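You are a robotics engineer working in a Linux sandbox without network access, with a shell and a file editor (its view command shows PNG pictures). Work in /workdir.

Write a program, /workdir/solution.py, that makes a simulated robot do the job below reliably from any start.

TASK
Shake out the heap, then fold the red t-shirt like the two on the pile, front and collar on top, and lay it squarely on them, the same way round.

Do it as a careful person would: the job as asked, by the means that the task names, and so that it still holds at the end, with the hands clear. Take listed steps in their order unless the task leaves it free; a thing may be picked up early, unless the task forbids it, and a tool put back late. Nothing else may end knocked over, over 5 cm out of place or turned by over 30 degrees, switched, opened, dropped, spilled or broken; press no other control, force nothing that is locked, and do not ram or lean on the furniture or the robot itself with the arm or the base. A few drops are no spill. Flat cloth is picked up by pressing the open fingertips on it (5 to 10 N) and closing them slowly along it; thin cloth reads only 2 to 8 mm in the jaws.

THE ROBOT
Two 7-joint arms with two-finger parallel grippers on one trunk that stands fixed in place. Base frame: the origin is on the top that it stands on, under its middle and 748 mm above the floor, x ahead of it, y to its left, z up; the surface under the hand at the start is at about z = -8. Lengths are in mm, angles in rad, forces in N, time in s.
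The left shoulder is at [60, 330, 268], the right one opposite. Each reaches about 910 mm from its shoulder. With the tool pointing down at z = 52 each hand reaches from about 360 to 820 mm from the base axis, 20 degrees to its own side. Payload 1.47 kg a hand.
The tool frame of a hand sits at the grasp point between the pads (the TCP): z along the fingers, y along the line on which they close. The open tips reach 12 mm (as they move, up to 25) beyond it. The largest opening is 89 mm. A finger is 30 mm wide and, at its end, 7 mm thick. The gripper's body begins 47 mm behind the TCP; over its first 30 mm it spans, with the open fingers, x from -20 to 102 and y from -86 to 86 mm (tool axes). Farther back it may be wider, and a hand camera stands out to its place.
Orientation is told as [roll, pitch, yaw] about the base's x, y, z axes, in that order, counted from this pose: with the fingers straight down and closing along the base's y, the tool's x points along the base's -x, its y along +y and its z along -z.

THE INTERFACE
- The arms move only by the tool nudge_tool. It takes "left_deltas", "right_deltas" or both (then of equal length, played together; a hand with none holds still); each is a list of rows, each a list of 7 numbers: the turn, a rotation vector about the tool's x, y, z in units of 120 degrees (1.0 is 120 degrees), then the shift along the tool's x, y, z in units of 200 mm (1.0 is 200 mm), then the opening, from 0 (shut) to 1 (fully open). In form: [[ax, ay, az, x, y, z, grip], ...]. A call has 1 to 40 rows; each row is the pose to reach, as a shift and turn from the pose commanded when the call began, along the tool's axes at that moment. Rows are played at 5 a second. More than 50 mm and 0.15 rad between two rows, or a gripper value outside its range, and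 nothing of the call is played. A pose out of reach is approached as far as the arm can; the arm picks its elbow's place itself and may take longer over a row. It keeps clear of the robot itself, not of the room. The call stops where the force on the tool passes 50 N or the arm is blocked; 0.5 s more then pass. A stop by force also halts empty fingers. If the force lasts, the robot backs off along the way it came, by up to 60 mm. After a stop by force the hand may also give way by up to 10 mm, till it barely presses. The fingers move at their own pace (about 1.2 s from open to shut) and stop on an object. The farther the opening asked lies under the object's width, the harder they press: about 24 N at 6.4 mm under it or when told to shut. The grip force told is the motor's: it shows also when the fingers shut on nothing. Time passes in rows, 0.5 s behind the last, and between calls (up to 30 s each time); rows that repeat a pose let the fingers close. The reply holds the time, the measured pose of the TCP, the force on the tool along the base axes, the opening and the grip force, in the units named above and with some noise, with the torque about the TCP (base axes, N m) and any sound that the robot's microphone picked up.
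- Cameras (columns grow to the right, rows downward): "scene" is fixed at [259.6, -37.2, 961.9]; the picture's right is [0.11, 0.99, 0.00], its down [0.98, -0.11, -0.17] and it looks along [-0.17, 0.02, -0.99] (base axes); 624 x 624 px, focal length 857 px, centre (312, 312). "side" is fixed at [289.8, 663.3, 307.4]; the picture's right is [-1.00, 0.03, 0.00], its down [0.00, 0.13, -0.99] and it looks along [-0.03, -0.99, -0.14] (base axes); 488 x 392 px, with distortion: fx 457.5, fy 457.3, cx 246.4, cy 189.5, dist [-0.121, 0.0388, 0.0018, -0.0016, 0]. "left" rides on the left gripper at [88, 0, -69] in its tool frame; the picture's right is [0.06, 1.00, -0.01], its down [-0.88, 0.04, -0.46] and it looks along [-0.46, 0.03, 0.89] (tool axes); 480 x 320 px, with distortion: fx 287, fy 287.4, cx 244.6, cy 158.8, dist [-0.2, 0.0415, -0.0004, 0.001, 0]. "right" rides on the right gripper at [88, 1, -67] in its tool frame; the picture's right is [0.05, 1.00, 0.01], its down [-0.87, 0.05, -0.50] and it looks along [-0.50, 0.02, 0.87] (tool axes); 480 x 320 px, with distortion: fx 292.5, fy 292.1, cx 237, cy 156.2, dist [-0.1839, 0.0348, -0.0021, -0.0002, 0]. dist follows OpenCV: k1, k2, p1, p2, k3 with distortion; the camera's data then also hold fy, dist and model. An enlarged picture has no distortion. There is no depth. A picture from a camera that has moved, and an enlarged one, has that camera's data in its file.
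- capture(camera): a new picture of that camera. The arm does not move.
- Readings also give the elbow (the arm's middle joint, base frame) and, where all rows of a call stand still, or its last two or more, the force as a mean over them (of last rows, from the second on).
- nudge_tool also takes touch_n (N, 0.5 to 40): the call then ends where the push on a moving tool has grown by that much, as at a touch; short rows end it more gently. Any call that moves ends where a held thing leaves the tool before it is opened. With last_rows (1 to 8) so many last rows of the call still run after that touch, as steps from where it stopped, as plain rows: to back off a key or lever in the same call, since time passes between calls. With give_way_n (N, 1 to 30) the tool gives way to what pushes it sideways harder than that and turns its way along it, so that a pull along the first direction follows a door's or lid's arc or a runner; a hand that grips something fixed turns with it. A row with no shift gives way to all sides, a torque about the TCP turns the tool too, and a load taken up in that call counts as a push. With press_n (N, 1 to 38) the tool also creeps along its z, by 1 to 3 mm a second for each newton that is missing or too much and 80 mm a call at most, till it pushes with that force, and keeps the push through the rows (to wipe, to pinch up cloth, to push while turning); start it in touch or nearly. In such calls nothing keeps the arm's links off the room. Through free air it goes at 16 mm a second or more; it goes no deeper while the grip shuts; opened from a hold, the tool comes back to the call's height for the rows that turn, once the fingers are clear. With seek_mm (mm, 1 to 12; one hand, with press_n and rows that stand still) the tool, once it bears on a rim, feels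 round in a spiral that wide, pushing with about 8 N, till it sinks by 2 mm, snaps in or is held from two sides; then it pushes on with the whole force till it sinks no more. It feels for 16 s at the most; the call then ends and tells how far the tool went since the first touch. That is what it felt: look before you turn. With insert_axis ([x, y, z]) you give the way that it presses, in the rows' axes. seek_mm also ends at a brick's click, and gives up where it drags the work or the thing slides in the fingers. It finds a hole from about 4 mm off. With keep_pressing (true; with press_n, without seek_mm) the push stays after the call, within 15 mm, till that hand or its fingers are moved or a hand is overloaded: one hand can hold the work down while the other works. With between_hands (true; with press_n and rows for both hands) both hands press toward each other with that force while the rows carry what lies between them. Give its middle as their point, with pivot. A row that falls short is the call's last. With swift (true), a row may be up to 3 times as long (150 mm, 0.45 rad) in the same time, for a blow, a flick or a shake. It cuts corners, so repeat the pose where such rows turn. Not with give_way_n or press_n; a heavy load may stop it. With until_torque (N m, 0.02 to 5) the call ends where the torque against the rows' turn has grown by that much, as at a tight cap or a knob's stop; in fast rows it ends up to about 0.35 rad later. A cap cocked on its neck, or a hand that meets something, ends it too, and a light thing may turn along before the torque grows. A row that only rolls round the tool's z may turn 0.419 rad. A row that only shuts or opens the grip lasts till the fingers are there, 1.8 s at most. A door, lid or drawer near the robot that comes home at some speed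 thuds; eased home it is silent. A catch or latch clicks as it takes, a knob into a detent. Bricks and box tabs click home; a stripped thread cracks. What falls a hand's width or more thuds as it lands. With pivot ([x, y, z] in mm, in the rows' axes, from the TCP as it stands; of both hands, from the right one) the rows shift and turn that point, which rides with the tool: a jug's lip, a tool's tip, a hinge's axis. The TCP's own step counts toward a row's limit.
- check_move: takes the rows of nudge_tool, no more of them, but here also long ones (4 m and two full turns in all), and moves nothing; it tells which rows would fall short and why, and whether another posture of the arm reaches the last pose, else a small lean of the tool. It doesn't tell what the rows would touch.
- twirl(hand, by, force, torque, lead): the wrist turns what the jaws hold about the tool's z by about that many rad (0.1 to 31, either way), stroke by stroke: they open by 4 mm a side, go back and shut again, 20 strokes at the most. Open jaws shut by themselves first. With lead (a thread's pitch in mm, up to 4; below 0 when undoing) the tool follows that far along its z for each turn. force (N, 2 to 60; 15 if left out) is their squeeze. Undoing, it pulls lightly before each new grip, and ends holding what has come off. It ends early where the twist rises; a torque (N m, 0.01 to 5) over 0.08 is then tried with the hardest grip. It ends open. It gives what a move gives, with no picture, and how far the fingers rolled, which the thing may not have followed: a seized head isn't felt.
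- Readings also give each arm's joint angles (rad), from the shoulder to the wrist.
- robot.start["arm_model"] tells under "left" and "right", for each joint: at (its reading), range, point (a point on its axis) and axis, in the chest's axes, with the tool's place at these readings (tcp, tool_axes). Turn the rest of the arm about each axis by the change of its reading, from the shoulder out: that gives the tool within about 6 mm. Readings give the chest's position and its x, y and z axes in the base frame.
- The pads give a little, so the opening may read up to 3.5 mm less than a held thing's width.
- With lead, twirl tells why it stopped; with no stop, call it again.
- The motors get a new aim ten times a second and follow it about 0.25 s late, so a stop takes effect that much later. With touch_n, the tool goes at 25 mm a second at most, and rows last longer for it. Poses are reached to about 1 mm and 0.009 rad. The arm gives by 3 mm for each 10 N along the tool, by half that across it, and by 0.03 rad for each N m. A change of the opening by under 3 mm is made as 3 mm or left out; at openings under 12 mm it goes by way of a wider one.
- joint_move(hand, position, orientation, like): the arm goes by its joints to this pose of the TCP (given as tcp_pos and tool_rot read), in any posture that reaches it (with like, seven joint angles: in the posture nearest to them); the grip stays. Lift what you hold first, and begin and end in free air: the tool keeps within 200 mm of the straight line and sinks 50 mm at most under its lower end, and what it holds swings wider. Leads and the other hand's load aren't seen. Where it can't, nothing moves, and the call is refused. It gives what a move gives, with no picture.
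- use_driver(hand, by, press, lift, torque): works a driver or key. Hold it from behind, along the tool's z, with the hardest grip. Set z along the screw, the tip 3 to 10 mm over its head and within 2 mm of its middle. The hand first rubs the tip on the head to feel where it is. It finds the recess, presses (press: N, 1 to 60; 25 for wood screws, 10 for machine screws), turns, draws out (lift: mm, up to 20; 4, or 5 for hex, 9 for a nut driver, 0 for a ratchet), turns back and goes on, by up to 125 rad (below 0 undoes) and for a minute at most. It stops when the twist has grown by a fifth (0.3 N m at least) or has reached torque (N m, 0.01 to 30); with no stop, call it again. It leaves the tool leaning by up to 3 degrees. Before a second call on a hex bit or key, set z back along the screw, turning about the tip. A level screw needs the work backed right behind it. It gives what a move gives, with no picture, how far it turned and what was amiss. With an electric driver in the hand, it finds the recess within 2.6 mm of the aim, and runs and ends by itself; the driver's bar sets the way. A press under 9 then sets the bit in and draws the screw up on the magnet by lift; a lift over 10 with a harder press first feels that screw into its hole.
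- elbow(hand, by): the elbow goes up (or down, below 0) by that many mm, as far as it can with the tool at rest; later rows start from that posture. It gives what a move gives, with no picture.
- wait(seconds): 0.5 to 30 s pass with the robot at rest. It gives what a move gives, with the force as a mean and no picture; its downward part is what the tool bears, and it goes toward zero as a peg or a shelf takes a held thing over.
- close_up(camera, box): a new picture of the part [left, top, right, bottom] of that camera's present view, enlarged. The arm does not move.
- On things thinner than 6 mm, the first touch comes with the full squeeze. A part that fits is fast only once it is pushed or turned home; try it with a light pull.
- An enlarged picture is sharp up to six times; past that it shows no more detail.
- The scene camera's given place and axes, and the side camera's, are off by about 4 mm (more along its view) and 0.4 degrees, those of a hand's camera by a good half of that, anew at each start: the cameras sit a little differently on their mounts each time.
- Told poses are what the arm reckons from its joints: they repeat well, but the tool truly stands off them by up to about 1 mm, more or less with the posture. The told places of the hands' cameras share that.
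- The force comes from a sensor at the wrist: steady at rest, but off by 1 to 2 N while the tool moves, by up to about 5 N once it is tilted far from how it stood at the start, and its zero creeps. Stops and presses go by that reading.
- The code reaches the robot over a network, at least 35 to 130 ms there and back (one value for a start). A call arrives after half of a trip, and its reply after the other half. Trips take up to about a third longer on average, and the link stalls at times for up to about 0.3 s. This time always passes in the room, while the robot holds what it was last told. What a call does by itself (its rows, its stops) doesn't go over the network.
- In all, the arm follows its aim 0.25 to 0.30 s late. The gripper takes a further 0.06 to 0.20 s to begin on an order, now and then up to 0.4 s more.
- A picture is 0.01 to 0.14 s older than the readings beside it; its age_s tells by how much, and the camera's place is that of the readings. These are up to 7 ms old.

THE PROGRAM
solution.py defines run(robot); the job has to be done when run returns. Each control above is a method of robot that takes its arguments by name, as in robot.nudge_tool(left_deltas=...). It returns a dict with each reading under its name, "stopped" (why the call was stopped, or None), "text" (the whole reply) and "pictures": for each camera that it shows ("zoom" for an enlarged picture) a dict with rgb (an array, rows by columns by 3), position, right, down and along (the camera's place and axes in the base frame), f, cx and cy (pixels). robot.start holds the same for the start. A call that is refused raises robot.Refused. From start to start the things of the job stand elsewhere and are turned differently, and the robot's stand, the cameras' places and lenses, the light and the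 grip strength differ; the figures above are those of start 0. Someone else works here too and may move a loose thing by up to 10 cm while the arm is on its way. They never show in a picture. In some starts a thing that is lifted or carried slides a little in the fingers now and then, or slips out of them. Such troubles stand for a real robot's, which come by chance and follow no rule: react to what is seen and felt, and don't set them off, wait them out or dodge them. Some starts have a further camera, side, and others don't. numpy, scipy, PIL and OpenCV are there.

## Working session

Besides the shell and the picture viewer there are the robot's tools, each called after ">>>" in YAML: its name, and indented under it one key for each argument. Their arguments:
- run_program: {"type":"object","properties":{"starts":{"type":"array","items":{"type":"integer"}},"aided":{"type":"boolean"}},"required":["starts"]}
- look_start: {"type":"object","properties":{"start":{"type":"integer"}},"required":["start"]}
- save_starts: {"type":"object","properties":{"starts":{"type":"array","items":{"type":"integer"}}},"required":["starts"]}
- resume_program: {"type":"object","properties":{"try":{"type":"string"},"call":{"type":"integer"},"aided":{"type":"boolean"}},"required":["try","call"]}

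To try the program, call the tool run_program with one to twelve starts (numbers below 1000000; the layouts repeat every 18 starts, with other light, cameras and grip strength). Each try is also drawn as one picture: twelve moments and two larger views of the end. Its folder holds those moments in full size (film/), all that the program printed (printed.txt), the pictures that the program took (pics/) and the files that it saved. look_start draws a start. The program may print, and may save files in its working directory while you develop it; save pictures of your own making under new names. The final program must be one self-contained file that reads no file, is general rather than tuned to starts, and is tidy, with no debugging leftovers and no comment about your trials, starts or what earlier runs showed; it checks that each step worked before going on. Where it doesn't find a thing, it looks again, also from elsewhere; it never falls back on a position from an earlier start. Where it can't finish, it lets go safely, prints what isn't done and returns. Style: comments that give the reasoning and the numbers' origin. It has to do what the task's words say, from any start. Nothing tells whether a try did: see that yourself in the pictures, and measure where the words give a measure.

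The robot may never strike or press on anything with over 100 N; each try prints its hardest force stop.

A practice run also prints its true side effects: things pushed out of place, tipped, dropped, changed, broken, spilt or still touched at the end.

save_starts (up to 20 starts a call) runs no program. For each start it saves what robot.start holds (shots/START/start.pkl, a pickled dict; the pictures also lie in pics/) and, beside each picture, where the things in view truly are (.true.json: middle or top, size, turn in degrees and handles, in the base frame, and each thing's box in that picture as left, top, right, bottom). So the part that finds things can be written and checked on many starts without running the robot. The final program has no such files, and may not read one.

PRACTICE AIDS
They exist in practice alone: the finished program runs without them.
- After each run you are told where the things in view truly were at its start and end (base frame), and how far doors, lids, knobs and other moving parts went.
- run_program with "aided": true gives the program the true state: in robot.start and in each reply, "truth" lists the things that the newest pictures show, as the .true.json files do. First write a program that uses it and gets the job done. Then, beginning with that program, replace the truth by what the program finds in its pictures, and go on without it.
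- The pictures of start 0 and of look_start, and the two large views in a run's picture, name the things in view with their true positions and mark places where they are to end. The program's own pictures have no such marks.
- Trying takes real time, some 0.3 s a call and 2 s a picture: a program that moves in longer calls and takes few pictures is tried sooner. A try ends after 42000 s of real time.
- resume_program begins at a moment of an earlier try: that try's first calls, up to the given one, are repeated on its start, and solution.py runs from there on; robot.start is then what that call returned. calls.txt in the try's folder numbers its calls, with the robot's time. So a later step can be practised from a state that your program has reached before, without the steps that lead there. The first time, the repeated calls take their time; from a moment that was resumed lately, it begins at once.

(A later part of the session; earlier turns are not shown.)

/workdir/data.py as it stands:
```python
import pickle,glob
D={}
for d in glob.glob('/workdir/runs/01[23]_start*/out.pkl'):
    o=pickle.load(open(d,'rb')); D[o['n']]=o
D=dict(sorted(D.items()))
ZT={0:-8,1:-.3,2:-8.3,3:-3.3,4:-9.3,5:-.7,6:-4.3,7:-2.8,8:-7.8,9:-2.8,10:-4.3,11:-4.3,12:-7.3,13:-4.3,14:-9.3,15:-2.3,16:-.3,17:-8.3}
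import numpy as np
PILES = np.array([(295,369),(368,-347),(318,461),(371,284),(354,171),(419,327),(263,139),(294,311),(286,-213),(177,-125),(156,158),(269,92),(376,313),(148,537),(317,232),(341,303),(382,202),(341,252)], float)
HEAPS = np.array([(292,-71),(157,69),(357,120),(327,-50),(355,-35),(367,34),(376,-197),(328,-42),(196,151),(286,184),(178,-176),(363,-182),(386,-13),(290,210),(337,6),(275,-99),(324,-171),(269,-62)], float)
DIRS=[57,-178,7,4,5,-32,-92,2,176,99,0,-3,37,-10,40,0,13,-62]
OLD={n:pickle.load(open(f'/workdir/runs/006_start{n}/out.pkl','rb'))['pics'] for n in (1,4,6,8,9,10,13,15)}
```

```bash
cd /workdir && sed -n 1,400p src/e_job.py
```

```text
# ---------------------------------------------------------------- looking

class Eyes:
    """Looks straight down with a hand's camera: seen so, the height of the cloth hardly shifts
    its outline, and these cameras are the best calibrated ones."""

    def __init__(self, robot, arms, room):
        self.robot, self.arms, self.room = robot, arms, room
        self.mounts = {}
        for hand in HANDS:
            picture, axes = self.capture(hand), tool_axes(arms.pose[hand])
            self.mounts[hand] = ((picture["position"] - np.array(robot.start[hand + "_tcp_pos"])) @ axes,
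                                 picture["along"] @ axes)

    def capture(self, hand):
        self.hand, self.picture = hand, self.robot.capture(camera=hand)["pictures"][hand]
        return self.picture

    def view_pose(self, hand, middle, height, yaw):
        """The fingers fill the picture's lower corners, so `middle` is put 0.09 rad above its centre."""
        eye, gaze = self.mounts[hand]
        pose = np.array([0, 0, 0, yaw, 0, 0, FULL_OPEN])
        slant = (tool_axes(pose) @ gaze)[:2]
        pose[4:6] = np.arcsin(norm(slant)) * unit(slant)
        axes = tool_axes(pose)
        pose[:3] = [*(middle + 0.09 * height * heading(yaw)), height] - axes @ eye - tcp_offset(pose, axes)
        return pose

    def views(self, hand, middle, height):
        way = middle - SHOULDER[hand][:2]
        options = np.array(list(itertools.product((0, 50, 100), angle_of(way) + np.arange(0.3, 6, 0.25))))
        poses = np.array([self.view_pose(hand, middle, height - lower, yaw) for lower, yaw in options])
        return Choices(hand, poses, options[:, 0] / 15 + norm(way) / 200, self.room, spare=30)

    def look(self, middle, height):
        """A picture from over that place, or from as near to it as an arm safely gets."""
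        for place in np.linspace(middle, (300, 0), 6):
            views = {hand: self.views(hand, place, height) for hand in HANDS}
            hand = min(HANDS, key=lambda h: views[h].cost[0])
            if views[hand].cost[0] < AWKWARD:
                break
        self.arms.open_wide()
        self.arms.reach({hand: views[hand].poses[0], OTHER[hand]: PARKED[OTHER[hand]]})
        return self.capture(hand)

    def enlarge(self, places, z, margin):
        """A close-up, within the last picture, of these places and `margin` mm round them."""
        picture = self.picture
        pixels = project(picture, np.column_stack([places, np.full(len(places), z)]))
        size = np.array(picture["rgb"].shape[1::-1])
        need = np.ptp(pixels, axis=0) + 2 * margin * picture["f"] / (picture["position"][2] - z)
        half = size * min((need / size).max(), 0.95) / 2
        middle = np.clip((pixels.min(0) + pixels.max(0)) / 2, half, size - half)
        box = np.concatenate([middle - half, middle + half]).round().astype(int).tolist()
        return self.robot.close_up(camera=self.hand, box=box)["pictures"]["zoom"]

    def overviews(self):
        """Ever more pictures of the bench: first of its middle, then from either side."""
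        self.arms.open_wide()
        self.arms.reach({h: self.view_pose(h, np.array([375, 210 * SIDE[h]]), 700, PI) for h in HANDS})
        pictures = [self.capture(hand) for hand in HANDS]
        yield pictures
        for place in ((280, 560), (280, -560), (300, 0)):
            pictures.append(self.look(np.array(place, float), 620))
            yield pictures

    def red_in(self, picture, z, grid):
        rgb, seen = grid.view(picture, z)
        mask = red_cloth(rgb, seen & self.room.on_bench(grid.places()), grid.cell)
        # Even a tight heap covers more than a hand's span squared.
        return Outline(grid, mask) if mask is not None and mask.sum() * grid.cell ** 2 > 120 ** 2 else None

    def shirt_places(self, guess):
        if guess is not None:
            yield guess
        for pictures in self.overviews():
            found = [self.red_in(picture, self.room.level + 20, self.room.grid) for picture in pictures[-2:]]
            if any(found):
                yield max(filter(None, found), key=lambda outline: outline.area).middle

    def shirt(self, guess, z, height):
        """The red shirt's outline, taken to lie at height z."""
        for place in self.shirt_places(guess):
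            for _ in range(3):
                rough = self.red_in(self.look(place, height), z, Grid(place, 480, 3.0))
                if rough is None:
                    break
                if norm(rough.middle - place) < 55:
                    return self.red_in(self.enlarge(rough.edge, z, 45), z, Grid(rough.middle, 350)) or rough
                place = rough.middle
        raise Impossible("the red shirt is nowhere to be seen")

    def yellow_places(self, pictures):
        """Where the pile may be, likeliest first. The grain of wood leads by a few grey levels."""
        grid, places = self.room.grid, self.room.grid.places()
        shown = [grid.view(picture, self.room.level + 30) for picture in pictures]
        lead = np.max([yellow_lead(grid, rgb, seen & self.room.on_bench(places)) for rgb, seen in shown], 0)
        lead[places[..., 0] < 50] = 0       # behind the robot's feet
        for _ in range(3):
            if lead.max() > 6:
                place = places.reshape(-1, 2)[lead.argmax()]
                lead[norm(places - place) < 150] = 0
                yield place

    def pile(self, place, top=None):
        """The pile's top shirt and its height, or None. The outline is that of the shirt's
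        rounded sides, 8 mm under its top. Two folded shirts are about 35 mm high."""
        z = self.room.level + 35 if top is None else top
        for _ in range(2):
            self.look(place, 500)
            picture = self.enlarge([place], z, 185)
            pile = find_pile(picture, z - 8, place)
            if pile is None or norm(pile.outline.middle - place) < 40:
                break
            place = pile.outline.middle
        if pile is not None and top is None:
            hand = self.hand
            self.arms.move({hand: [shifted(self.arms.pose[hand], 140 * unit((330, 0) - place + (0, 150 * SIDE[hand])))]})
            self.capture(hand)
            z = matching_height(picture, self.enlarge([place], z, 185), pile.outline.middle, z + np.arange(-20, 31))
            pile = find_pile(picture, z - 8, pile.outline.middle)
        return pile and (pile, z)

    def collar_error(self):
        """How far the collar's end of a half-laid packet lies to the left of the pile's. The
        hanging half hides the far side from each camera, so each judges its own side. An edge
        that is not seen counts as lying right."""
        pile, errors = self.room.pile, []
        grid = Grid(pile.at(pile.length - 5), (60, 160), axis=pile.up)
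        starts = pile.at(pile.length - np.arange(36.0, 56.0))       # at the shoulders
        for hand in HANDS:
            rgb, seen = grid.view(self.capture(hand), self.room.pile_top + 25)      # it still lies loosely
            red = redness(blur(rgb, 1)) * seen
            mask = largest_part(red > max(0.11, 0.42 * np.percentile(red, 90)))
            if mask.sum() < 1500:
                continue
            side = np.sign(dot(self.arms.pose[hand][:2] - pile.hem, pile.across))
            outward = side * pile.across
            reach = Outline(grid, mask).reach(starts, outward)
            shown = grid.read(1.0 * seen, starts + (reach[:, None] + 4) * outward) * (reach > 0) > 0.5
            error = np.median(reach) - pile.outline.reach(starts, outward).max()
            if shown.mean() > 0.6 and abs(error) < 45:      # else the hanging half is in the way
                errors.append(side * error)
        say('   sides', errors)  #D
        # Each is good to 8 mm. If they disagree by far more, neither is trusted.
        return np.mean(errors) if errors and np.ptp(errors) < 30 else 0


# ---------------------------------------------------------------- handling the cloth

class Hands:
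    """Carries out pairs of tracks."""

    def __init__(self, arms, eyes, room):
        self.arms, self.eyes, self.room = arms, eyes, room
        self.deeper = 0         # after a miss, the next pinch is set this much farther in
        self.inset = 0          # and so is its outer finger, if that landed on something

    def holding(self):
        """Pinched cloth reads 2 mm or more, empty jaws 0."""
        return [hand for hand in HANDS if self.arms.pose[hand][6] == 0 and self.arms.width(hand) > 0.9]

    def touch_bench(self, shirt_middle):
        """The bench's height, felt at a bare place. The robot stands within about 1 cm of it."""
        room, arms = self.room, self.arms
        places = Grid((390, 0), (120, 480), 20.0).places().reshape(-1, 2)
        clear = np.minimum(room.margin(places), norm(places - shirt_middle) - 200)
        merits = np.minimum(clear, 90) - abs(norm(abs(places) - SHOULDER["left"][:2]) - 370) / 10
        for _ in range(3):
            place = places[merits.argmax()]
            hand = "left" if place[1] > 0 else "right"
            pose = np.array([*place, 20, PI + angle_of(place - SHOULDER[hand][:2]), 0, 0, 40])
            pose = Choices(hand, pose + np.outer(np.linspace(-2.4, 2.4, 9), np.eye(7)[3]), 0.0, room, spare=40).poses[0]
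            arms.reach({hand: shifted(pose, up=130), OTHER[hand]: PARKED[OTHER[hand]]})
            arms.move({hand: [pose]})
            arms.play({hand: [shifted(pose, up=-1.5 * k) for k in range(1, 36)]}, touch_n=3)
            level = arms.pose[hand][2]
            arms.move({hand: [shifted(pose, up=130)]})
            if -26 < level < 12:
                return level
            merits[norm(places - place) < 150] -= 1000
        raise Setback("the bench's top was not felt")

    def approach(self, grips, tracks):
        """Bring the hands over their first Stations, in a way that lets them reach all others.
        Gives each hand's Grip and poses. The controller's check does not know that the elbows are
        raised on the way, so if no plan passes it, an easy one is taken all the same."""
        plans = itertools.takewhile(lambda item: item[0] < UNSAFE, plan_tracks(tracks, self.room))
        doubted = []
        for cost, plan in itertools.chain(itertools.islice(plans, 4), doubted):
            say('plan', cost and round(cost), {h: p[[0, -3]].round(2).tolist() for h, p in plan.items()})  #D
            first = {hand: poses[0] for hand, poses in plan.items()}
            self.arms.reach(stand_off(first, self.room, 140))
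            own = {hand: min(grips, key=lambda g: norm(g.middle - first[hand][:2])) for hand in HANDS}
            paths = {h: [first[h], shifted(first[h], own[h].held - own[h].middle), *plan[h][1:]] for h in HANDS}
            if cost is None or self.arms.can(paths):
                self.arms.move({hand: [shifted(pose, up=75)] for hand, pose in first.items()}, 25)
                return own, plan
            if cost < AWKWARD:
                doubted.append((None, plan))
        raise Setback("the arms cannot do that where the shirt lies")

    def pinch(self, outline, grips, tracks):
        """Press the open fingertips on the cloth and close them along it. Gives the plan."""
        arms, (grips, plan) = self.arms, self.approach(grips, tracks)
        for hand in HANDS:
            moved = drift(self.eyes.capture(hand), plan[hand][0][2] + 6, outline, plan[hand][0][:2], 70, redness)
            say('drift', moved)  #D
            if norm(moved) > 25:
                raise Missed("the shirt has been moved")
        down = {hand: shifted(plan[hand][0], -(self.deeper + self.inset) * grip.out, 4, grip.opening + 2 * self.deeper)
                for hand, grip in grips.items()}
        arms.move({hand: [shifted(pose, up=14)] for hand, pose in down.items()})
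        if not arms.play({hand: [pose] for hand, pose in down.items()}, touch_n=10) and arms.reading["stopped"]:
            self.inset += 12
            raise Missed("something lies under a finger")
        rows = {hand: [shifted(pose, (grips[hand].held - grips[hand].middle) * k, opening=pose[6] * (1 - k))
                       for k in (0, 0, 0, 0, 0.25, 0.5, 0.75, 1, 1)] for hand, pose in arms.pose.items()}
        closed = arms.play(rows, press_n=9.5 if self.deeper else 7)
        arms.trail = [{hand: shifted(pose, up=12) for hand, pose in arms.pose.items()}]
        if not closed or len(self.holding()) < 2:
            self.deeper = min(self.deeper + 4, 8)
            raise Missed("a pinch came up empty")
        self.deeper = self.inset = 0
        return plan

    def follow(self, plan, first, last, stride):
        self.arms.move({hand: poses[first:last] for hand, poses in plan.items()}, stride)
        if len(self.holding()) < 2:
            raise Missed("the shirt slipped out of the fingers")

    def travel(self, plan, first, last, period):
        """Carry hanging cloth in a whole number of its swings (`period` rows), so that it ends still."""
        way = max(norm(np.diff(poses[first - 1:last, :3], axis=0)).sum() for poses in plan.values())
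        self.follow(plan, first, last, max(way, 1) / (period * np.ceil(max(way, 1) / (36 * period))))

    def stretch(self, plan, most):
        """Draw the hands apart until the cloth is taut, then ease it."""
        arms = self.arms
        apart, planned = (plan["left"][k, :2] - plan["right"][k, :2] for k in (TAUT - 1, TAUT))
        rows = {hand: [] for hand in HANDS}
        for span, (hand, poses) in itertools.product(np.linspace(norm(apart), most, 25)[1:], plan.items()):
            share = np.clip((span - norm(apart)) / max(norm(planned) - norm(apart), (most - norm(apart)) / 2), 0, 1)
            pose = poses[TAUT - 1] + share * (poses[TAUT] - poses[TAUT - 1]) * [0, 0, 0, 0, 1, 1, 0]
            rows[hand].append(shifted(pose, SIDE[hand] * unit(apart) * (span - norm(apart)) / 2))
        clear = arms.clear_poses(rows)
        if clear:
            arms.play({hand: rows[hand][:clear] for hand in HANDS}, touch_n=4)
            arms.move({h: [shifted(arms.pose[h], -SIDE[h] * unit(apart) * 8)] for h in HANDS})

    def shake(self):
        arms = self.arms
        arms.play({h: [shifted(arms.pose[h], up=up) for up in (-25, 30, -35, 30, -35, 0)] for h in HANDS}, swift=True)

    def release(self, plan):
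        """The fingers take about 0.6 s to open, so the first three rows are short."""
        paths = {}
        for hand, (*_, down, swept, risen) in plan.items():
            way = unit(swept[:2] - down[:2])
            paths[hand] = [shifted(down, way * by, (swept[2] - down[2]) * by / 16, share * swept[6])
                           for by, share in ((3, 0.6), (8, 1), (16, 1))]
            paths[hand] += [swept, risen]
        self.arms.move(paths)
        self.withdraw()

    def withdraw(self):
        arms = self.arms
        up = np.clip(self.room.level + 170 - min(pose[2] for pose in arms.pose.values()), 0, 120)
        arms.move({hand: [pose] for hand, pose in stand_off(arms.pose, self.room, up).items()})

    def one_hand(self, stations, room):
        """Bring a hand over the first of the Stations that it reaches. Gives it and its poses. The
        other hand waits high up, which sets its upper arm upright and out of the way."""
        _, hand, poses = single_handed(stations, room)
        if poses:
            self.arms.reach(stand_off({hand: poses[0], OTHER[hand]: PARKED[OTHER[hand]]}, room, 150))
            self.arms.move({hand: [shifted(poses[0], up=100)]}, 15)
        return hand, poses

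    def slide(self, packet, by, turn):
        """Shift and turn the packet under the fingertips. Their pads hold on it, and its layers on
        each other, better than it does on the bench; a harder press would shear the layers."""
        arms, (hand, poses) = self.arms, self.one_hand(sliding(packet, by, turn, self.room), self.room)
        if len(poses) < 3:
            raise Setback("no hand can slide the shirt that way")
        arms.move({hand: poses[:1]})
        arms.play({hand: poses[:1] * 16}, press_n=5)
        path = np.linspace(poses[0], poses[-1], min(int(max(norm(by) / 14, abs(turn) / 0.07)) + 2, 39))
        arms.play({hand: [shifted(pose, up=arms.pose[hand][2] - pose[2]) for pose in (*path, path[-1])]}, press_n=5)
        say('slid', by, turn)  #D
        arms.move({hand: [shifted(arms.pose[hand], up=60)]}, 20)
        self.withdraw()

    def push_pile(self, by):
        nudges = pushing(self.room.pile, by, self.room)
        hand, poses = self.one_hand(nudges, self.room.with_pile(None))
        if len(poses) < len(nudges):
            raise Setback("no hand can push the pile that way")
        say('push', by, hand, np.array(poses)[:, :6].round(2).tolist())  #D
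        self.arms.move({hand: poses}, 15)
        self.withdraw()

    def stroke(self, stations, room):
        """Move the fingertips slowly through the Stations, if a hand reaches them all."""
        if len(single_handed(stations, room)[2]) < len(stations):
            return False
        hand, poses = self.one_hand(stations, room)
        self.arms.move({hand: [shifted(poses[0], up=20), *poses, shifted(poses[-1], up=60)]}, [40, *[14] * len(poses), 40])
        self.withdraw()
        return True

    def tuck_in(self, strip):
        """Push back a sleeve's end that sticks out over a folded side. Tells if there was one.
        The fingers rise over the strip's own edge, which is some 10 mm thick."""
        along, side, tip, edge = protrusion(strip)
        say('tuck', along, side, tip, edge)  #D
        return tip > max(edge, strip_widths(self.room)[0] / 2 - 8) + 10 and self.stroke(
            [Station(strip.at(along, side * off), self.room.level + up, angle_of(strip.across), pressing=True)
             for off, up in ((tip + 18, 3), (edge + 12, 5), (edge, 13), (edge - 25, 17))], self.room)

    def square_up(self, outline, out):
        """Push back what hangs more than 10 mm over that side of the pile. Tells if anything did.
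        The fingertips pass over the lowest shirt. Cloth springs back, so they go half their
        width beyond the pile's edge."""
        room = self.room
        line = (room.pile.outline.edge @ out).max()
        beyond = outline.edge @ out - line
        if beyond.max() < 10:
            return False
        along = outline.edge[beyond > beyond.max() / 2] @ left_of(out)
        say('square', out, beyond.max(), np.ptp(along))  #D
        return self.stroke([Station(np.median(along) * left_of(out) + (line + off) * out, room.pile_top - 7,
                                    angle_of(left_of(out)), np.clip(np.ptp(along) / 2 - 10, 12, 56), pressing=True)
                            for off in (beyond.max() + 30, 2, 2, 35)], room.with_pile(None))

    def pat(self, body):
        """Pat the air out of the shirt on the pile. Fingertips that go down to just under the
        pile's former top press with about 5 N."""
        places = [body.at(along * body.length, over * body.width) for along, over in (
            (0.3, -0.27), (0.3, 0), (0.3, 0.27), (0.62, 0.27), (0.62, 0), (0.62, -0.27), (0.46, -0.14), (0.46, 0.14))]
        z = max(self.room.pile_top - 6, self.room.level + 22)
        hand, poses = self.one_hand([Station(place, z, angle_of(body.up), 34, pressing=True) for place in places], self.room)
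        if poses:
            self.arms.move({hand: [shifted(pose, up=up) for pose in poses for up in (70, 30, 0, 0, 35, 70)]})
            self.withdraw()

    def let_go(self):
        """After a setback: take what is held back the way it came, open the fingers and rise."""
        arms = self.arms
        with contextlib.suppress(Setback, arms.robot.Refused):
            if self.holding():
                arms.move({hand: [poses[hand] for poses in reversed(arms.trail)] for hand in HANDS}, 46)
        with contextlib.suppress(Setback, arms.robot.Refused):
            arms.move({h: [shifted(pose, up=up, opening=max(pose[6], 36)) for up in (2, 2, 60)]
                       for h, pose in arms.pose.items()})
        with contextlib.suppress(Setback, arms.robot.Refused):
            self.withdraw()


# ---------------------------------------------------------------- the job

class Job:
    """The steps of the task. Each begins with a look, which also checks the step before it."""

    def __init__(self, robot):
        self.room = Room()
        self.arms = Arms(robot, self.room)
        self.eyes = Eyes(robot, self.arms, self.room)
        self.hands = Hands(self.arms, self.eyes, self.room)
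        self.place = self.up = None         # where the shirt is thought to lie, and its collar to point
        self.width = self.length = None     # of its body, laid flat
        self.stacking = None        # how it is to go on the pile
        self.home = None            # the pile as it lay, if it had to be drawn in
        self.stacked = False
        self.chance = np.random.default_rng(0)

    def get_bearings(self):
        room, eyes = self.room, self.eyes
        for pictures in eyes.overviews():
            room.survey(pictures)
            heaps = [eyes.red_in(picture, 20, room.grid) for picture in pictures]
            pile = any(heaps) and next(filter(None, map(eyes.pile, eyes.yellow_places(pictures[-2:]))), None)
            if pile:
                break
        else:
            raise Impossible("the heap and the pile were not both found")
        room.set_pile(*pile)
        self.place = max(filter(None, heaps), key=lambda outline: outline.area).middle
        room.level = self.hands.touch_bench(self.place)
        say('room', room.level, room.depth, 'pile', room.pile.outline.middle, np.degrees(angle_of(room.pile.up)), room.pile.width, room.pile.length, room.pile_top)  #D
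        # A t-shirt is folded to a little over half its width, and in half lengthwise.
        self.width, self.length = 1.8 * room.pile.width, 2 * room.pile.length
        self.stacking = plan_fetching(room)[1]

    def see_pile(self, expected):
        """Look at the pile, which may have been moved, and if it is not there, round about."""
        def places():
            yield expected.outline.middle
            yield from eyes.yellow_places([eyes.look(expected.outline.middle, 650)])
```

```bash
cd /workdir && sed -n 401,740p src/e_job.py; cat src/z_dev.py
```

```text
        eyes, top = self.eyes, self.room.pile_top
        self.room.set_pile(*next(filter(None, (eyes.pile(place, top) for place in places())), (expected, top)))

    def shift_pile(self, by):
        """Push the pile and look how far it went. If the red shirt hides it, that shirt shows it."""
        room = self.room
        before = self.see_stacked().outline.middle if self.stacked else None
        try:
            self.hands.push_pile(by)
        except Setback as setback:
            print(f"The push was broken off: {setback}.")
            self.hands.let_go()
        if self.stacked:
            self.place = before + by
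            room.set_pile(room.pile.moved(self.see_stacked().outline.middle - before), room.pile_top)
        else:
            self.see_pile(room.pile.moved(by))

    def fetch_pile(self):
        """Plan the stacking. A pile that the hands cannot both work on is pushed out for it."""
        self.see_pile(self.room.pile)
        for _ in range(4):
            by, self.stacking = plan_fetching(self.room, self.place)
            if not by.any():
                return
            tag('fetch')  #D
            self.home = self.home or self.room.pile
            self.shift_pile(by)
        raise Impossible("the pile could not be brought within reach")

    def return_pile(self):
        """Push a pile that was fetched back to its place."""
        for pushes_left in reversed(range(4 * bool(self.home))):
            tag('finback')  #D
            by = self.home.outline.middle - self.room.pile.outline.middle
            say('from home', by)  #D
            if norm(by) < 25:
                return
            if not pushes_left:
                raise Impossible("the pile is not back in its place")
            self.shift_pile(by)

    def see(self, thickness=4, height=650):
        outline = self.eyes.shirt(self.place, self.room.level + thickness, height)
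        self.place = outline.middle
        return outline

    def see_stacked(self):
        return folded_body(self.see(self.room.pile_top + 10 - self.room.level, 500), self.room.pile.up)

    def persist(self, step, *arguments):
        """A step whose pinch missed is begun anew."""
        for _ in range(4):
            try:
                return step(*arguments)
            except Missed as miss:
                print(f"Trying again: {miss}.")
                self.hands.let_go()
        raise Setback("the cloth could not be pinched")

    def shake_out(self, outline, body, ends, shunned):
        """Lift the shirt by two tips, draw it taut, shake it and lay it out. Gives where they end.
        Of the tips that lie worst for the arms, so many are `shunned`."""
        def opening(grips):
            return plan_opening([g.held for g in grips], grips[0].out + grips[1].out, 1.3 * self.width,
                                self.width, self.length, room, functools.partial(lay_tracks, grips))

        room, hands = self.room, self.hands
        tips = sorted(find_tips(outline, room), key=lambda tip: off_centre(tip.place))
        pairs = tip_pairs(tips[:max(len(tips) - shunned, 4)], body, ends, self.width, self.chance)[:8]
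        if not pairs:
            raise Setback("the shirt has no two tips that can be taken")
        # A tip of a heap may be curled up and needs a long bite; a short one takes fewer layers.
        ways = [(AWKWARD * rank + handicap, grips) for rank, pair in enumerate(pairs)
                for handicap, grips in tip_grips(pair, 42 if ends is None else 32)]
        grips = cheapest(ways, lambda grips: best_cost([[grip.press(room.level)] for grip in grips], room),
                         lambda grips: opening(grips)[0], usual=30, seconds=25)[1]
        tracks = opening(grips)[1]
        say('tips', [g.held for g in grips])  #D
        plan = hands.pinch(outline, grips, tracks)
        order = sorted(HANDS, key=lambda hand: norm(plan[hand][0, :2] - grips[0].middle))
        hands.follow(plan, 1, TAUT, 45)
        hands.stretch(plan, max(1.6 * self.width, norm(grips[0].held - grips[1].held) + 40))
        hands.shake()
        # The span tells how far the shirt hangs, so the rest is planned anew.
        now = dict(self.arms.pose)
        held, jaws = np.array([now[h][:2] for h in HANDS]), [now[h][3] + PI / 2 for h in HANDS]
        pointing = plan["left"][-1, :2] - plan["left"][SINKING, :2]
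        tracks = plan_opening(held, pointing, norm(held[0] - held[1]), self.width, self.length, room,
                              functools.partial(laying, held, jaws), now)[1]
        plan = next(plan_tracks(tracks, room, now))[1]
        self.lay(plan, 1)
        return np.array([plan[hand][LETTING_GO, :2] for hand in order])

    def lay(self, plan, first):
        self.hands.travel(plan, first, SINKING, 5.45)       # a hanging shirt swings once in 1.1 s
        self.place = np.mean([poses[[SINKING, LETTING_GO], :2] for poses in plan.values()], (0, 1))
        self.hands.follow(plan, SINKING, LETTING_GO + 1, [27, 30, 40, 40, 14])
        self.hands.release(plan)

    def lay_by_hem(self, body, flip, spoilt):
        """Gives what the folding should cost at the best place."""
        grips = hem_grips(body)
        cost, tracks = plan_spreading(grips, flip, self.width, self.length, self.stacking, self.room, spoilt)
        self.up = unit(tracks[0][SINKING].pose[:2] - tracks[0][LETTING_GO].pose[:2])
        plan = self.hands.pinch(body.outline, grips, tracks)
        self.hands.follow(plan, 1, 3, 45)
        self.hands.travel(plan, 3, TAUT + 1, 5.45)
        self.hands.shake()
        self.lay(plan, TAUT + 1)
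        return cost

    def face_up(self, body, z, least=NECKLINE_SHOWS):
        picture = self.eyes.enlarge([body.at(body.length - 35)], z, 95)
        say('neckline', neckline(picture, z, body))  #D
        return neckline(picture, z, body) > least

    def best_pull(self, body, bearable):
        """How far the shirt has to be pulled for the folding's cost to be bearable, or None."""
        size = body.width, body.length
        cost, (_, _, pull) = cheapest(with_pulls(0, (body.hem, body.up), *size, self.room),
                                      *folding_costs(*size, self.stacking, self.room, body=body))
        say('folding cost', cost, pull)  #D
        return pull if cost < bearable else None

    def spread(self):
        """Get the shirt to lie flat and face down, at a place where it can be folded: a hold by
        the sleeves straightens its hem, and one by the hem then opens its top. Gives its Body and
        the pull that it needs."""
        ends, by_hem, patience, best, spoilt, shunned = None, 0, 2, None, [], 0
        for attempt in range(24):
            tag('spread')  #D
            if attempt > PAR['loops']: break  #D
            try:
                outline = self.see()
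                body = find_body(outline, 0.82 * self.width, 1.2 * self.width)
                # Rolled edges and wrinkles make it smaller; but its size is only reckoned from the pile's.
                least = 0.96 - 0.003 * attempt
                hem_straight = body is not None and body.width > least * self.width and body.roughness < 12
                flat = hem_straight and body.length > least * self.length and lies_flat(body)
                face_up = flat and self.face_up(body, self.room.level + 4)
                say('body', body and (body.hem, body.up, body.width, body.length, body.roughness, collar_middle(body), body.top(np.linspace(-.6, .6, 13) * body.width)), flat, face_up)  #D
                pull = self.best_pull(body, best + 70 * max(by_hem, 1)) if best and flat and not face_up else None
                if pull is not None:
                    return body, pull
                if flat and by_hem < 5:
                    patience = 2
                if best and by_hem > (1 if flat else 0):      # the first lay may only have turned it part of the way
                    spoilt.append(self.up)
                if hem_straight and patience > 0:
                    ends, best = None, self.lay_by_hem(body, face_up, spoilt)
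                    by_hem, patience = by_hem + 1, patience - 1
                else:
                    ends, by_hem, patience = self.shake_out(outline, body, ends, shunned), 0, 2
                shunned = 0
            except Setback as setback:
                print(f"Trying again: {setback}.")
                self.hands.let_go()
                if not isinstance(setback, Missed):     # the same step would fail the same way
                    by_hem, patience, shunned = 5, 0, (shunned + 2 * (patience == 0)) % 10
        raise Impossible("the shirt would not lie flat")

    def turn_over(self, outline, ways):
        plan = self.hands.pinch(outline, *easiest(ways, self.room)[1])
        self.hands.follow(plan, 1, LETTING_GO + 1, 32)
        self.hands.release(plan)

    def expect(self, width, length, thickness=4, height=650):
        """Look at the shirt, which should by now be an oblong of about that size."""
        outline = self.see(thickness, height)
        sides_in = width < 1.1 * self.room.pile.width       # then the width is final
        body = folded_body(outline, self.up, 0.8 if sides_in else 0.5)
        say('expect', width, length, 'got', body.hem, body.up, body.width, body.length, body.roughness, overhang(body))  #D
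        if abs(body.width - width) > (24 if sides_in else 30) or abs(body.length - length) > 35 or body.roughness > 16:
            raise Setback("a fold did not lie as it should")
        return body

    def fold_first_side(self, side, pull):
        tag('side')  #D
        body = self.expect(self.width, self.length)
        self.turn_over(body.outline, side_folds(body, side, first_crease(body, side, self.room), self.room, pull))
        self.place = self.place + (pull - 30) * side * body.across

    def fold_second_side(self, side):
        body = self.expect((self.width + strip_widths(self.room)[1]) / 2, self.length)
        self.turn_over(body.outline, side_folds(body, side, second_crease(body, side, self.room), self.room))

    def fold_hem(self):
        tag('strip')  #D
        body = self.expect(strip_widths(self.room)[1], self.length, 7)
        for _ in range(2):
            if self.hands.tuck_in(body):
                body = self.expect(strip_widths(self.room)[1], self.length, 7)
        self.turn_over(body.outline, hem_folds(body, self.room))
        self.place = body.at(0.75 * body.length)

    def fold(self, body, pull):
        self.up = body.up
        self.persist(self.fold_first_side, near_side(body.up), pull)
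        self.persist(self.fold_second_side, -near_side(body.up))
        self.persist(self.fold_hem)

    def ready_packet(self):
        """Look at the packet and, if it cannot be carried from where it lies, slide it to a better
        place. Gives its outline and the Grips and tracks of the carry."""
        room = self.room
        for slides_left in reversed(range(3)):
            tag('packet')  #D
            packet = self.expect(strip_widths(room)[1], room.pile.length, 12, 500)
            cost, grips, tracks = carry(packet, self.stacking)
            say('carry', cost)  #D
            if cost < EXTRA_STEP or not slides_left:
                break
            least, (by, turn) = plan_sliding(packet, self.stacking)
            say('packet slide', least, by, turn)  #D
            if least > cost:
                break
            self.hands.slide(packet, by, turn)
            self.place, self.up = self.place + by, heading(angle_of(packet.up) + turn)
        return packet.outline, grips, tracks

    def stack(self):
        room, hands = self.room, self.hands
        tag('pile')  #D
        self.fetch_pile()
        plan = hands.pinch(*self.ready_packet())
        hands.follow(plan, 1, 3, 40)
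        hands.travel(plan, 3, SINKING, 3.9)       # the packet swings once in 0.8 s
        tag('hang')  #D
        for hand in HANDS:
            moved = drift(self.eyes.capture(hand), room.pile_top - 8, room.pile.outline, room.pile.outline.middle, 170, yellowness)
            say('pile drift', moved)  #D
            if norm(moved) > 15:
                raise Missed("the pile has been moved")
        plan = self.aim_collar(plan)
        hands.follow(plan, HALF_DOWN + 1, LETTING_GO + 1, [30, 14])
        self.place, self.stacked = room.pile.outline.middle, True
        hands.release(plan)

    def aim_collar(self, plan):
        """Lay the packet's collar half down and look. One pinch often takes more cloth than the
        other, so that it lands askew: it is then lifted and laid again. Gives the amended plan."""
        pile, hands = self.room.pile, self.hands
        plan = {hand: poses[SINKING - 1:] for hand, poses in plan.items()}
        hands.follow(plan, 1, HALF_DOWN + 1, [20, 30, 36])
        for _ in range(2):
            tag('half')  #D
            aside = self.eyes.collar_error()
            say('collar error', round(aside))  #D
            if abs(aside) < 9:
                break
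            fold = np.mean([poses[LETTING_GO, :2] for poses in plan.values()], 0)
            amended = ({hand: turned(poses, fold, -part * aside / (0.7 * pile.length)) for hand, poses in plan.items()}
                       for part in (1, 0.7, 0.4))
            better = next((paths for paths in amended if self.arms.clear_poses(paths) == len(paths["left"]) and self.arms.can(paths)), None)
            if better is None:
                break
            hands.follow({hand: [*plan[hand][2::-1], better[hand][0]] for hand in HANDS}, 0, None, [36, 30, 20, 5])
            plan = better
            hands.follow(plan, 1, HALF_DOWN + 1, [20, 30, 36])
        else:  #D
            say('collar error', round(self.eyes.collar_error()))  #D
        return plan

    def neaten(self):
        pile = self.room.pile
        self.hands.pat(pile)
        tag('fintuck')  #D
        outline = self.see_stacked().outline
        for out in (pile.across, -pile.across, -pile.up):
            if self.hands.square_up(outline, out):
                outline = self.see_stacked().outline

    def inspect(self):
        """What is amiss with the shirt on the pile, if anything."""
        tag('final')  #D
        pile, body = self.room.pile, self.see_stacked()
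        ways = np.array([pile.up, -pile.up, pile.across, -pile.across]).T
        edges = (body.outline.edge @ ways).max(0) - (pile.outline.edge @ ways).max(0)
        # It was seen to lie face down before it was turned over, so a faint neckline will do.
        face_up = self.face_up(body, self.room.pile_top + 10, 0.8 * NECKLINE_SHOWS)
        print('edges', edges.round(), 'size', round(body.width), (body.size() - pile.size()).round(), 'collar', collar_middle(body), 'turn', np.degrees(wrap(angle_of(body.up) - angle_of(pile.up))).round(), 'over', round(overhang(body)), 'rough', round(body.roughness, 1), face_up)  #D
        if abs(edges).max() > 25:
            return "the shirt's edges are not on the pile's"
        if abs(body.size() - pile.size()).max() > 25:
            return "the shirt is not the size of those on the pile"
        if dot(body.up, pile.up) < np.cos(np.radians(15)):
            return "the shirt lies askew"
        if overhang(body) > 15:
            return "a part of the shirt sticks out"
        return None if face_up else "the shirt's collar does not show"

    def unstack(self):
        room, hands = self.room, self.hands
        tag('unstack')  #D
        packet = self.see_stacked()
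        plan = hands.pinch(packet.outline, *plan_unstacking(packet, room))
        hands.follow(plan, 1, 3, 40)
        self.lay(plan, 3)
        self.stacked = False

    def work(self):
        for tries_left in reversed(range(4)):
            if tries_left >= PAR['tries']: continue  #D
            try:
                if self.stacking is None:
                    self.get_bearings()
                if self.stacked:
                    self.persist(self.unstack)
                self.fold(*self.spread())
                self.persist(self.stack)
                self.neaten()
            except Setback as setback:
                print(f"Setback: {setback}.")
                self.hands.let_go()
            fault = self.inspect() if self.stacked else "the shirt is not on the pile"
            fault = fault or (PAR['redo'] and tries_left and 'forced')  #D
            if not fault:
                print("The red shirt lies folded on the pile.")
                return
            if not tries_left:
                raise Impossible(fault)
            print(f"Starting over: {fault}.")


def run(robot):
    job = Job(robot)
    for part in (job.work, job.return_pile):
        try:
            part()
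        except (Impossible, Setback, robot.Refused) as reason:
            job.hands.let_go()
            print(f"The job is not done: {reason}.")


_run = run
def run(robot):
    global say, tag
    import traceback
    r = Logged(robot); say = r.say
    def tag(t): r.tag = t
    rng = np.random.default_rng(int(abs(sum(robot.start['left_tcp_pos'])) * 10))
    pick = {k: v[rng.integers(len(v))] for k, v in VAR.items()}
    PAR.update(pick); say('VAR', pick)
    try: _run(r)
    except Exception:
        s = traceback.format_exc(); say(s); print(s[-300:])
    say('END', time.time() - r.t0)
```

```bash
cd /workdir && cat t4.py collect.py fin.py; ls runs/037_start641 runs/037_start641/pics | head -30; head -c 2500 runs/037_start641/log.txt
```

```text
from data import D,ZT,PILES,HEAPS; from rooms import *; import time,sys; from mont import mont
from multiprocessing import Pool
np.set_printoptions(precision=0,suppress=True,linewidth=200)
O=pickle.load(open('tmp/ov.pkl','rb'))
def room(n):
    k=n%18; r=Room(); r.survey(O[n]['ov']); r.set_pile(find_pile(O[n]['pile'][-1],ZT[k]+27,PILES[k]) or find_pile(O[n]['pile'][0],ZT[k]+27,PILES[k]),ZT[k]+35); r.level=ZT[k]; return r
def heap(n):
    k=n%18
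    if k in D: g=Grid(HEAPS[k],330); return Outline(g,red_cloth(*g.view(D[k]['heapZ'],ZT[k]+4),1.))
    return outline_of(room_of('runs/021_start351')[1][0],ZT[k]+4)
def f(n):
    t=time.time(); r=room(n); by,st=plan_fetching(r); c=stacking_cost(st)
    s=f'{n}/{n%18} by {by} stack {c:.0f} {st[2:]} {time.time()-t:.0f}s'
    G=tip_grips(tip_pairs(find_tips(heap(n),r),None,None,320,None)[0],42)[0][1]
    c,tr=plan_opening([g.held for g in G],G[0].out+G[1].out,416,320,436,r,functools.partial(lay_tracks,G))
    e=np.array([t_[-3].pose[:2] for t_ in tr]); up=unit(tr[0][-1].pose[:2]-e[0]); a=e.mean(0)-250*up
    s+=f' | open {c:.0f} {a} {np.degrees(angle_of(up)):.0f} {time.time()-t:.0f}s'
    G=[Grip(a+k*143*left_of(up),-up,24,8) for k in (1,-1)]
    import parts; S={}; parts.say=lambda *a: S.update({a[0]:a}); c,tr=plan_spreading(G,False,320,436,st,r); pl=S['goal'][2]; s+=' TWO'*('spreading' in S)
    s+=f' | spread {c:.0f} (lay {best_cost(tr,r):.0f} fold {np.array([f(pl) for f in folding_costs(320,436,st,r)])} crowd {crowding(SHIRT_SHAPE,*pl[:2],320,436,r):.0f}) {pl[0]} {np.degrees(angle_of(pl[1])):.0f} pull {pl[2]} {time.time()-t:.0f}s'
    print(s,flush=True)
    g=Grid((380,0),(420,660),3.2); X=g.places(); A,B=(g.view(p,0)[0] for p in O[n]['ov'])
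    im=np.where(X[...,1:]>0,A,B); m=r.margin(X)<0; im[m]=im[m]*.5+[0,30,110]; im[r.grid.read(r.standing[0][1],X,99)<1]+=[60,0,0]; im[r.grid.read(r.standing[1][1],X,99)<1]+=[0,60,0]; im=np.clip(im,0,255).astype(np.uint8)
    for P,col in ((st.room.pile.outline.edge,(255,0,255)),(figure(SHIRT_SHAPE,*pl[:2],320,436),(255,255,255)),(cv2.convexHull(np.float32([*e,a+160*left_of(up),a-160*left_of(up)]))[:,0],(0,255,0))): cv2.polylines(im,[((P-g.origin)/g.cell)[:,::-1].astype(np.int32)],True,col)
    im=im[::-1,::-1,::-1].copy(); cv2.putText(im,str(n),(3,14),0,.5,(255,255,255),1); return im
if __name__=='__main__': cv2.imwrite('tmp/a.png',mont(Pool(2).map(f,[int(a) for a in sys.argv[1:]],1),4))
# gather overview / pile pictures of all logged runs -> tmp/ov.pkl
import pickle,glob,numpy as np
from data import D,ZT,PILES,DIRS
out={}
for d in sorted(glob.glob('runs/01[23]_start*')):
    try: o=pickle.load(open(d+'/out.pkl','rb'))
    except Exception: continue
    n=int(d.split('start')[1]); out[n]=dict(ov=[o['survey_left'],o['survey_right']],pile=[o[k] for k in ('pileZ','pile2Z') if k in o])
for d in sorted(glob.glob('runs/01[4-9]_start*')+glob.glob('runs/0[2-9]?_start*')):
    try: P=pickle.load(open(d+'/pics.pkl','rb')); n=int(d.split('start')[1])
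    except Exception: continue
    ov=[p for p in P if 'overviews' in p.get('who','')][:2]
    if len(ov)==2: out[n]=dict(ov=ov,pile=[p for p in P if p['who'].startswith('enlarge<pile<get')])
for v in out.values():
    for p in v['ov']+v['pile']: p.pop('truth',None)
pickle.dump(out,open('tmp/ov.pkl','wb')); print(len(out))
# fin.py RUNGLOBS [w] [cols] [tags]: packet/final views turned collar-up, with the pile's outline
import sys,pickle,glob,cv2,numpy as np
from parts import *; from mont import mont
w=int(sys.argv[2]) if len(sys.argv)>2 else 320; cols=int(sys.argv[3]) if len(sys.argv)>3 else 4
tags=(sys.argv[4] if len(sys.argv)>4 else 'final').split(',')
ims=[]
for d in sorted(sum((glob.glob(f'runs/{g}') for g in sys.argv[1].split(',')),[]),key=lambda d:(d[:8],int(d.split('start')[1].split('_')[0]))):
    P=pickle.load(open(d+'/pics.pkl','rb')); L=[l for l in open(d+'/log.txt') if l.startswith('room')]
    if not L: continue
    t=L[0].replace('[',' ').replace(']',' ').split(); lev=float(t[1]); mid=np.array([float(t[4]),float(t[5])]); top=float(t[9])
    pp=[p for p in P if p['who'].startswith('enlarge<pile') and not p['tag'].startswith('finb')][-1]
    ray=pp['along']+(240-pp['cx'])/pp['f']*pp['right']+(160-pp['cy'])/pp['f']*pp['down']; mid=(pp['position']+ray*(top-pp['position'][2])/ray[2])[:2]; pile=find_pile(pp,top-8,mid)
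    for tg in tags:
        Q=[p for p in P if p['who'].startswith('enlarge<shirt') and p['tag'].startswith(tg)]
        pass
    for tg,p in [(tg,p) for p in P for tg in tags if p['who'].startswith('enlarge<shirt') and p['tag'].startswith(tg)]:
        if tg.startswith('fin'): g=Grid(pile.outline.middle,150,300/(w-1),-pile.up); z=top+10
        else:
            z=lev+8; ray=p['along']+(240-p['cx'])/p['f']*p['right']+(160-p['cy'])/p['f']*p['down']; c=(p['position']+ray*(z-p['position'][2])/ray[2])[:2]
            h=150 if tg=='packet' else 260
            up=[l for l in open(d+'/log.txt') if l.startswith('expect')][-1].replace('[',' ').replace(']',' ').split(); up=unit(np.array([float(up[6]),float(up[7])]))
            g=Grid(c,h,2*h/(w-1),-up)
        im=g.view(p,z)[0]; im=np.ascontiguousarray(np.clip(im*min(2,235/np.percentile(im[w//3:2*w//3,w//3:2*w//3,0],90)),0,255).astype(np.uint8)[:,:,::-1]); im=cv2.resize(im,(w,w))
        if tg.startswith('fin'): cv2.polylines(im,[(((pile.outline.edge-g.origin)@g.axes.T/g.cell)[:,::-1]).round().astype(np.int32)],True,(0,255,0),1)
        cv2.putText(im,d.split('start')[1]+' '+tg,(3,14),0,.5,(255,255,255),1); ims.append(im)
cv2.imwrite('tmp/a.png',mont(ims,cols))
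runs/037_start641:
calls.txt
film
film.png
log.txt
pics
pics.pkl
printed.txt
solution.py

runs/037_start641/pics:
000_left.json
000_left.png
000_right.json
000_right.png
000_scene.json
000_scene.png
000_side.json
000_side.png
001_left.json
001_left.png
002_right.json
002_right.png
006_left.json
006_left.png
007_right.json
007_right.png
011_left.json
011_left.png
012_zoom.json
VAR {}
   pic 0 _left capture<__init__<__init__ {}
   pic 1 _right capture<__init__<__init__ {}
   route left [3, 6, 6, 6, 9]
[4s t=4.3] swing<swing_round<reach<overviews<get_be  | l [266 213 604] F[-0.2, 0.1, -0.1] w88.8 el[-17 446 531] j7 0.8
   route right [5, 6, 6, 7, 9]
[6s t=7.3] swing<swing_round<reach<overviews<get_be  | r [ 277 -204  598] F[0.1, 0.0, -0.1] w88.8 el[ -39 -470  511] j7 0.8
   pic 2 _left capture<overviews<get_bearings<work {}
   pic 3 _right capture<overviews<get_bearings<work {}
   route right [3, 6, 6, 6, 9]
[11s t=10.9] swing<swing_round<reach<look<pile<get_be  | r [ 242 -499  405] F[0.3, 0.3, 0.0] w88.8 el[  -4 -275  553] j7 0.0
   route left [3, 6, 6, 7, 9]
[14s t=15.1] swing<swing_round<reach<look<pile<get_be  | l [334 148 404] F[0.1, -0.1, -0.6] w88.8 el[ 13 343 562] j7 -2.2
   pic 4 _left capture<look<pile<get_bearings<work {}
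   pic 5 _leftZ enlarge<pile<get_bearings<work {}
[17s t=16.9] pile<get_bearings<work  | l [441 239 404] F[0.0, 0.1, -0.5] w88.8 el[108 331 562] j7 -2.4
   pic 6 _left capture<pile<get_bearings<work {}
   pic 7 _leftZ enlarge<pile<get_bearings<work {}
   route right [3, 6, 6, 6, 9]
[21s t=18.5] swing<swing_round<reach<touch_bench<get_  | r [ 242 -499  405] F[0.2, -0.1, 0.0] w88.8 el[  -4 -275  553] j7 0.0
   route left [3, 6, 9, 14, 14]
[22s t=20.5] swing<swing_round<reach<touch_bench<get_  | l [470 240 162] F[0.4, -0.1, 0.4] w88.8 el[ 88 325 564] j7 -1.8
[24s t=21.7] touch_bench<get_bearings<work  | l [469 240  43] F[-0.2, -0.2, -0.4] w40.5 el[161 306 547] j7 -1.8
[27s t=25.9] touch_bench<get_bearings<work stopped in row 18 (left hand): the force on the tool changed by as much as was asked; the commanded  | l [470 240  19] F[-0.2, -0.1, 0.3] w40.5 el[180 302 539] j7 -1.8
[28s t=27.5] touch_bench<get_bearings<work  | l [469 240 174] F[-0.4, 0.2, 0.0] w40.5 el[ 81 326 565] j7 -1.8
room -4.522217467791812 703.9999999999999 pile [265.    94.16] -3.829515753410072 176.7032967032967 216.5 30.0
stacking 23.632197219319625 ((np.float64(60.35164835164835), np.float64(-60.35164835164835)), 0, 0, 40)
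[73s t=38.7] open_wide<look<shirt<see<spread<work  | l [470 240 162] F[0.1, -0.1, 0.3] w88.8 el[ 87 324 564] j7 -1.8 | r [ 242 -499  405] F[0.2, 0.0, -0.1] w88.8 el[  -4 -275  553] j7 0.0
   route right [3, 6, 6, 6, 9]
[75s t=41.6] swing<swing_round<reach<look<shirt<see<s  | r [ 308 -104  548] F[-0.1, -0.2, -0.1] w88.8 el[  52 -341  565] j7 1.8
   route left [6, 9, 13, 14915, 14918]
[77s t=44.5] swing<swing_round<re
```

```bash
cd /workdir && export OMP_NUM_THREADS=1 && timeout 200 python3 collect.py && timeout 370 python3 t4.py 641 533 551 569
```

```text
199
533/11 by [0. 0.] stack 23 (0, 0, 40) 10s | open 34 [ 519. -148.] -150 17s | spread 452 (lay 5 fold [123.  72.  10.  33.] crowd 86) [549. -71.] -150 pull 0 92s
641/11 by [0. 0.] stack 24 (0, 0, 40) 11s | open 730 [ 519. -148.] -150 21s | spread 602 (lay 14 fold [123.  85.  16.  39.] crowd 196) [520. -43.] -130 pull 0 101s
551/11 by [0. 0.] stack 24 (0, 0, 40) 10s | open 43 [ 529. -148.] -150 17s | spread 475 (lay 22 fold [44. 63. 19. 47.] crowd 153) [450. -12.] -90 pull 0 90s
569/11 by [0. 0.] stack 24 (0, 0, 40) 10s | open 35 [ 519. -148.] -150 17s | spread 461 (lay 6 fold [124.  68.  10.  33.] crowd 97) [549. -71.] -150 pull 0 90s
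```

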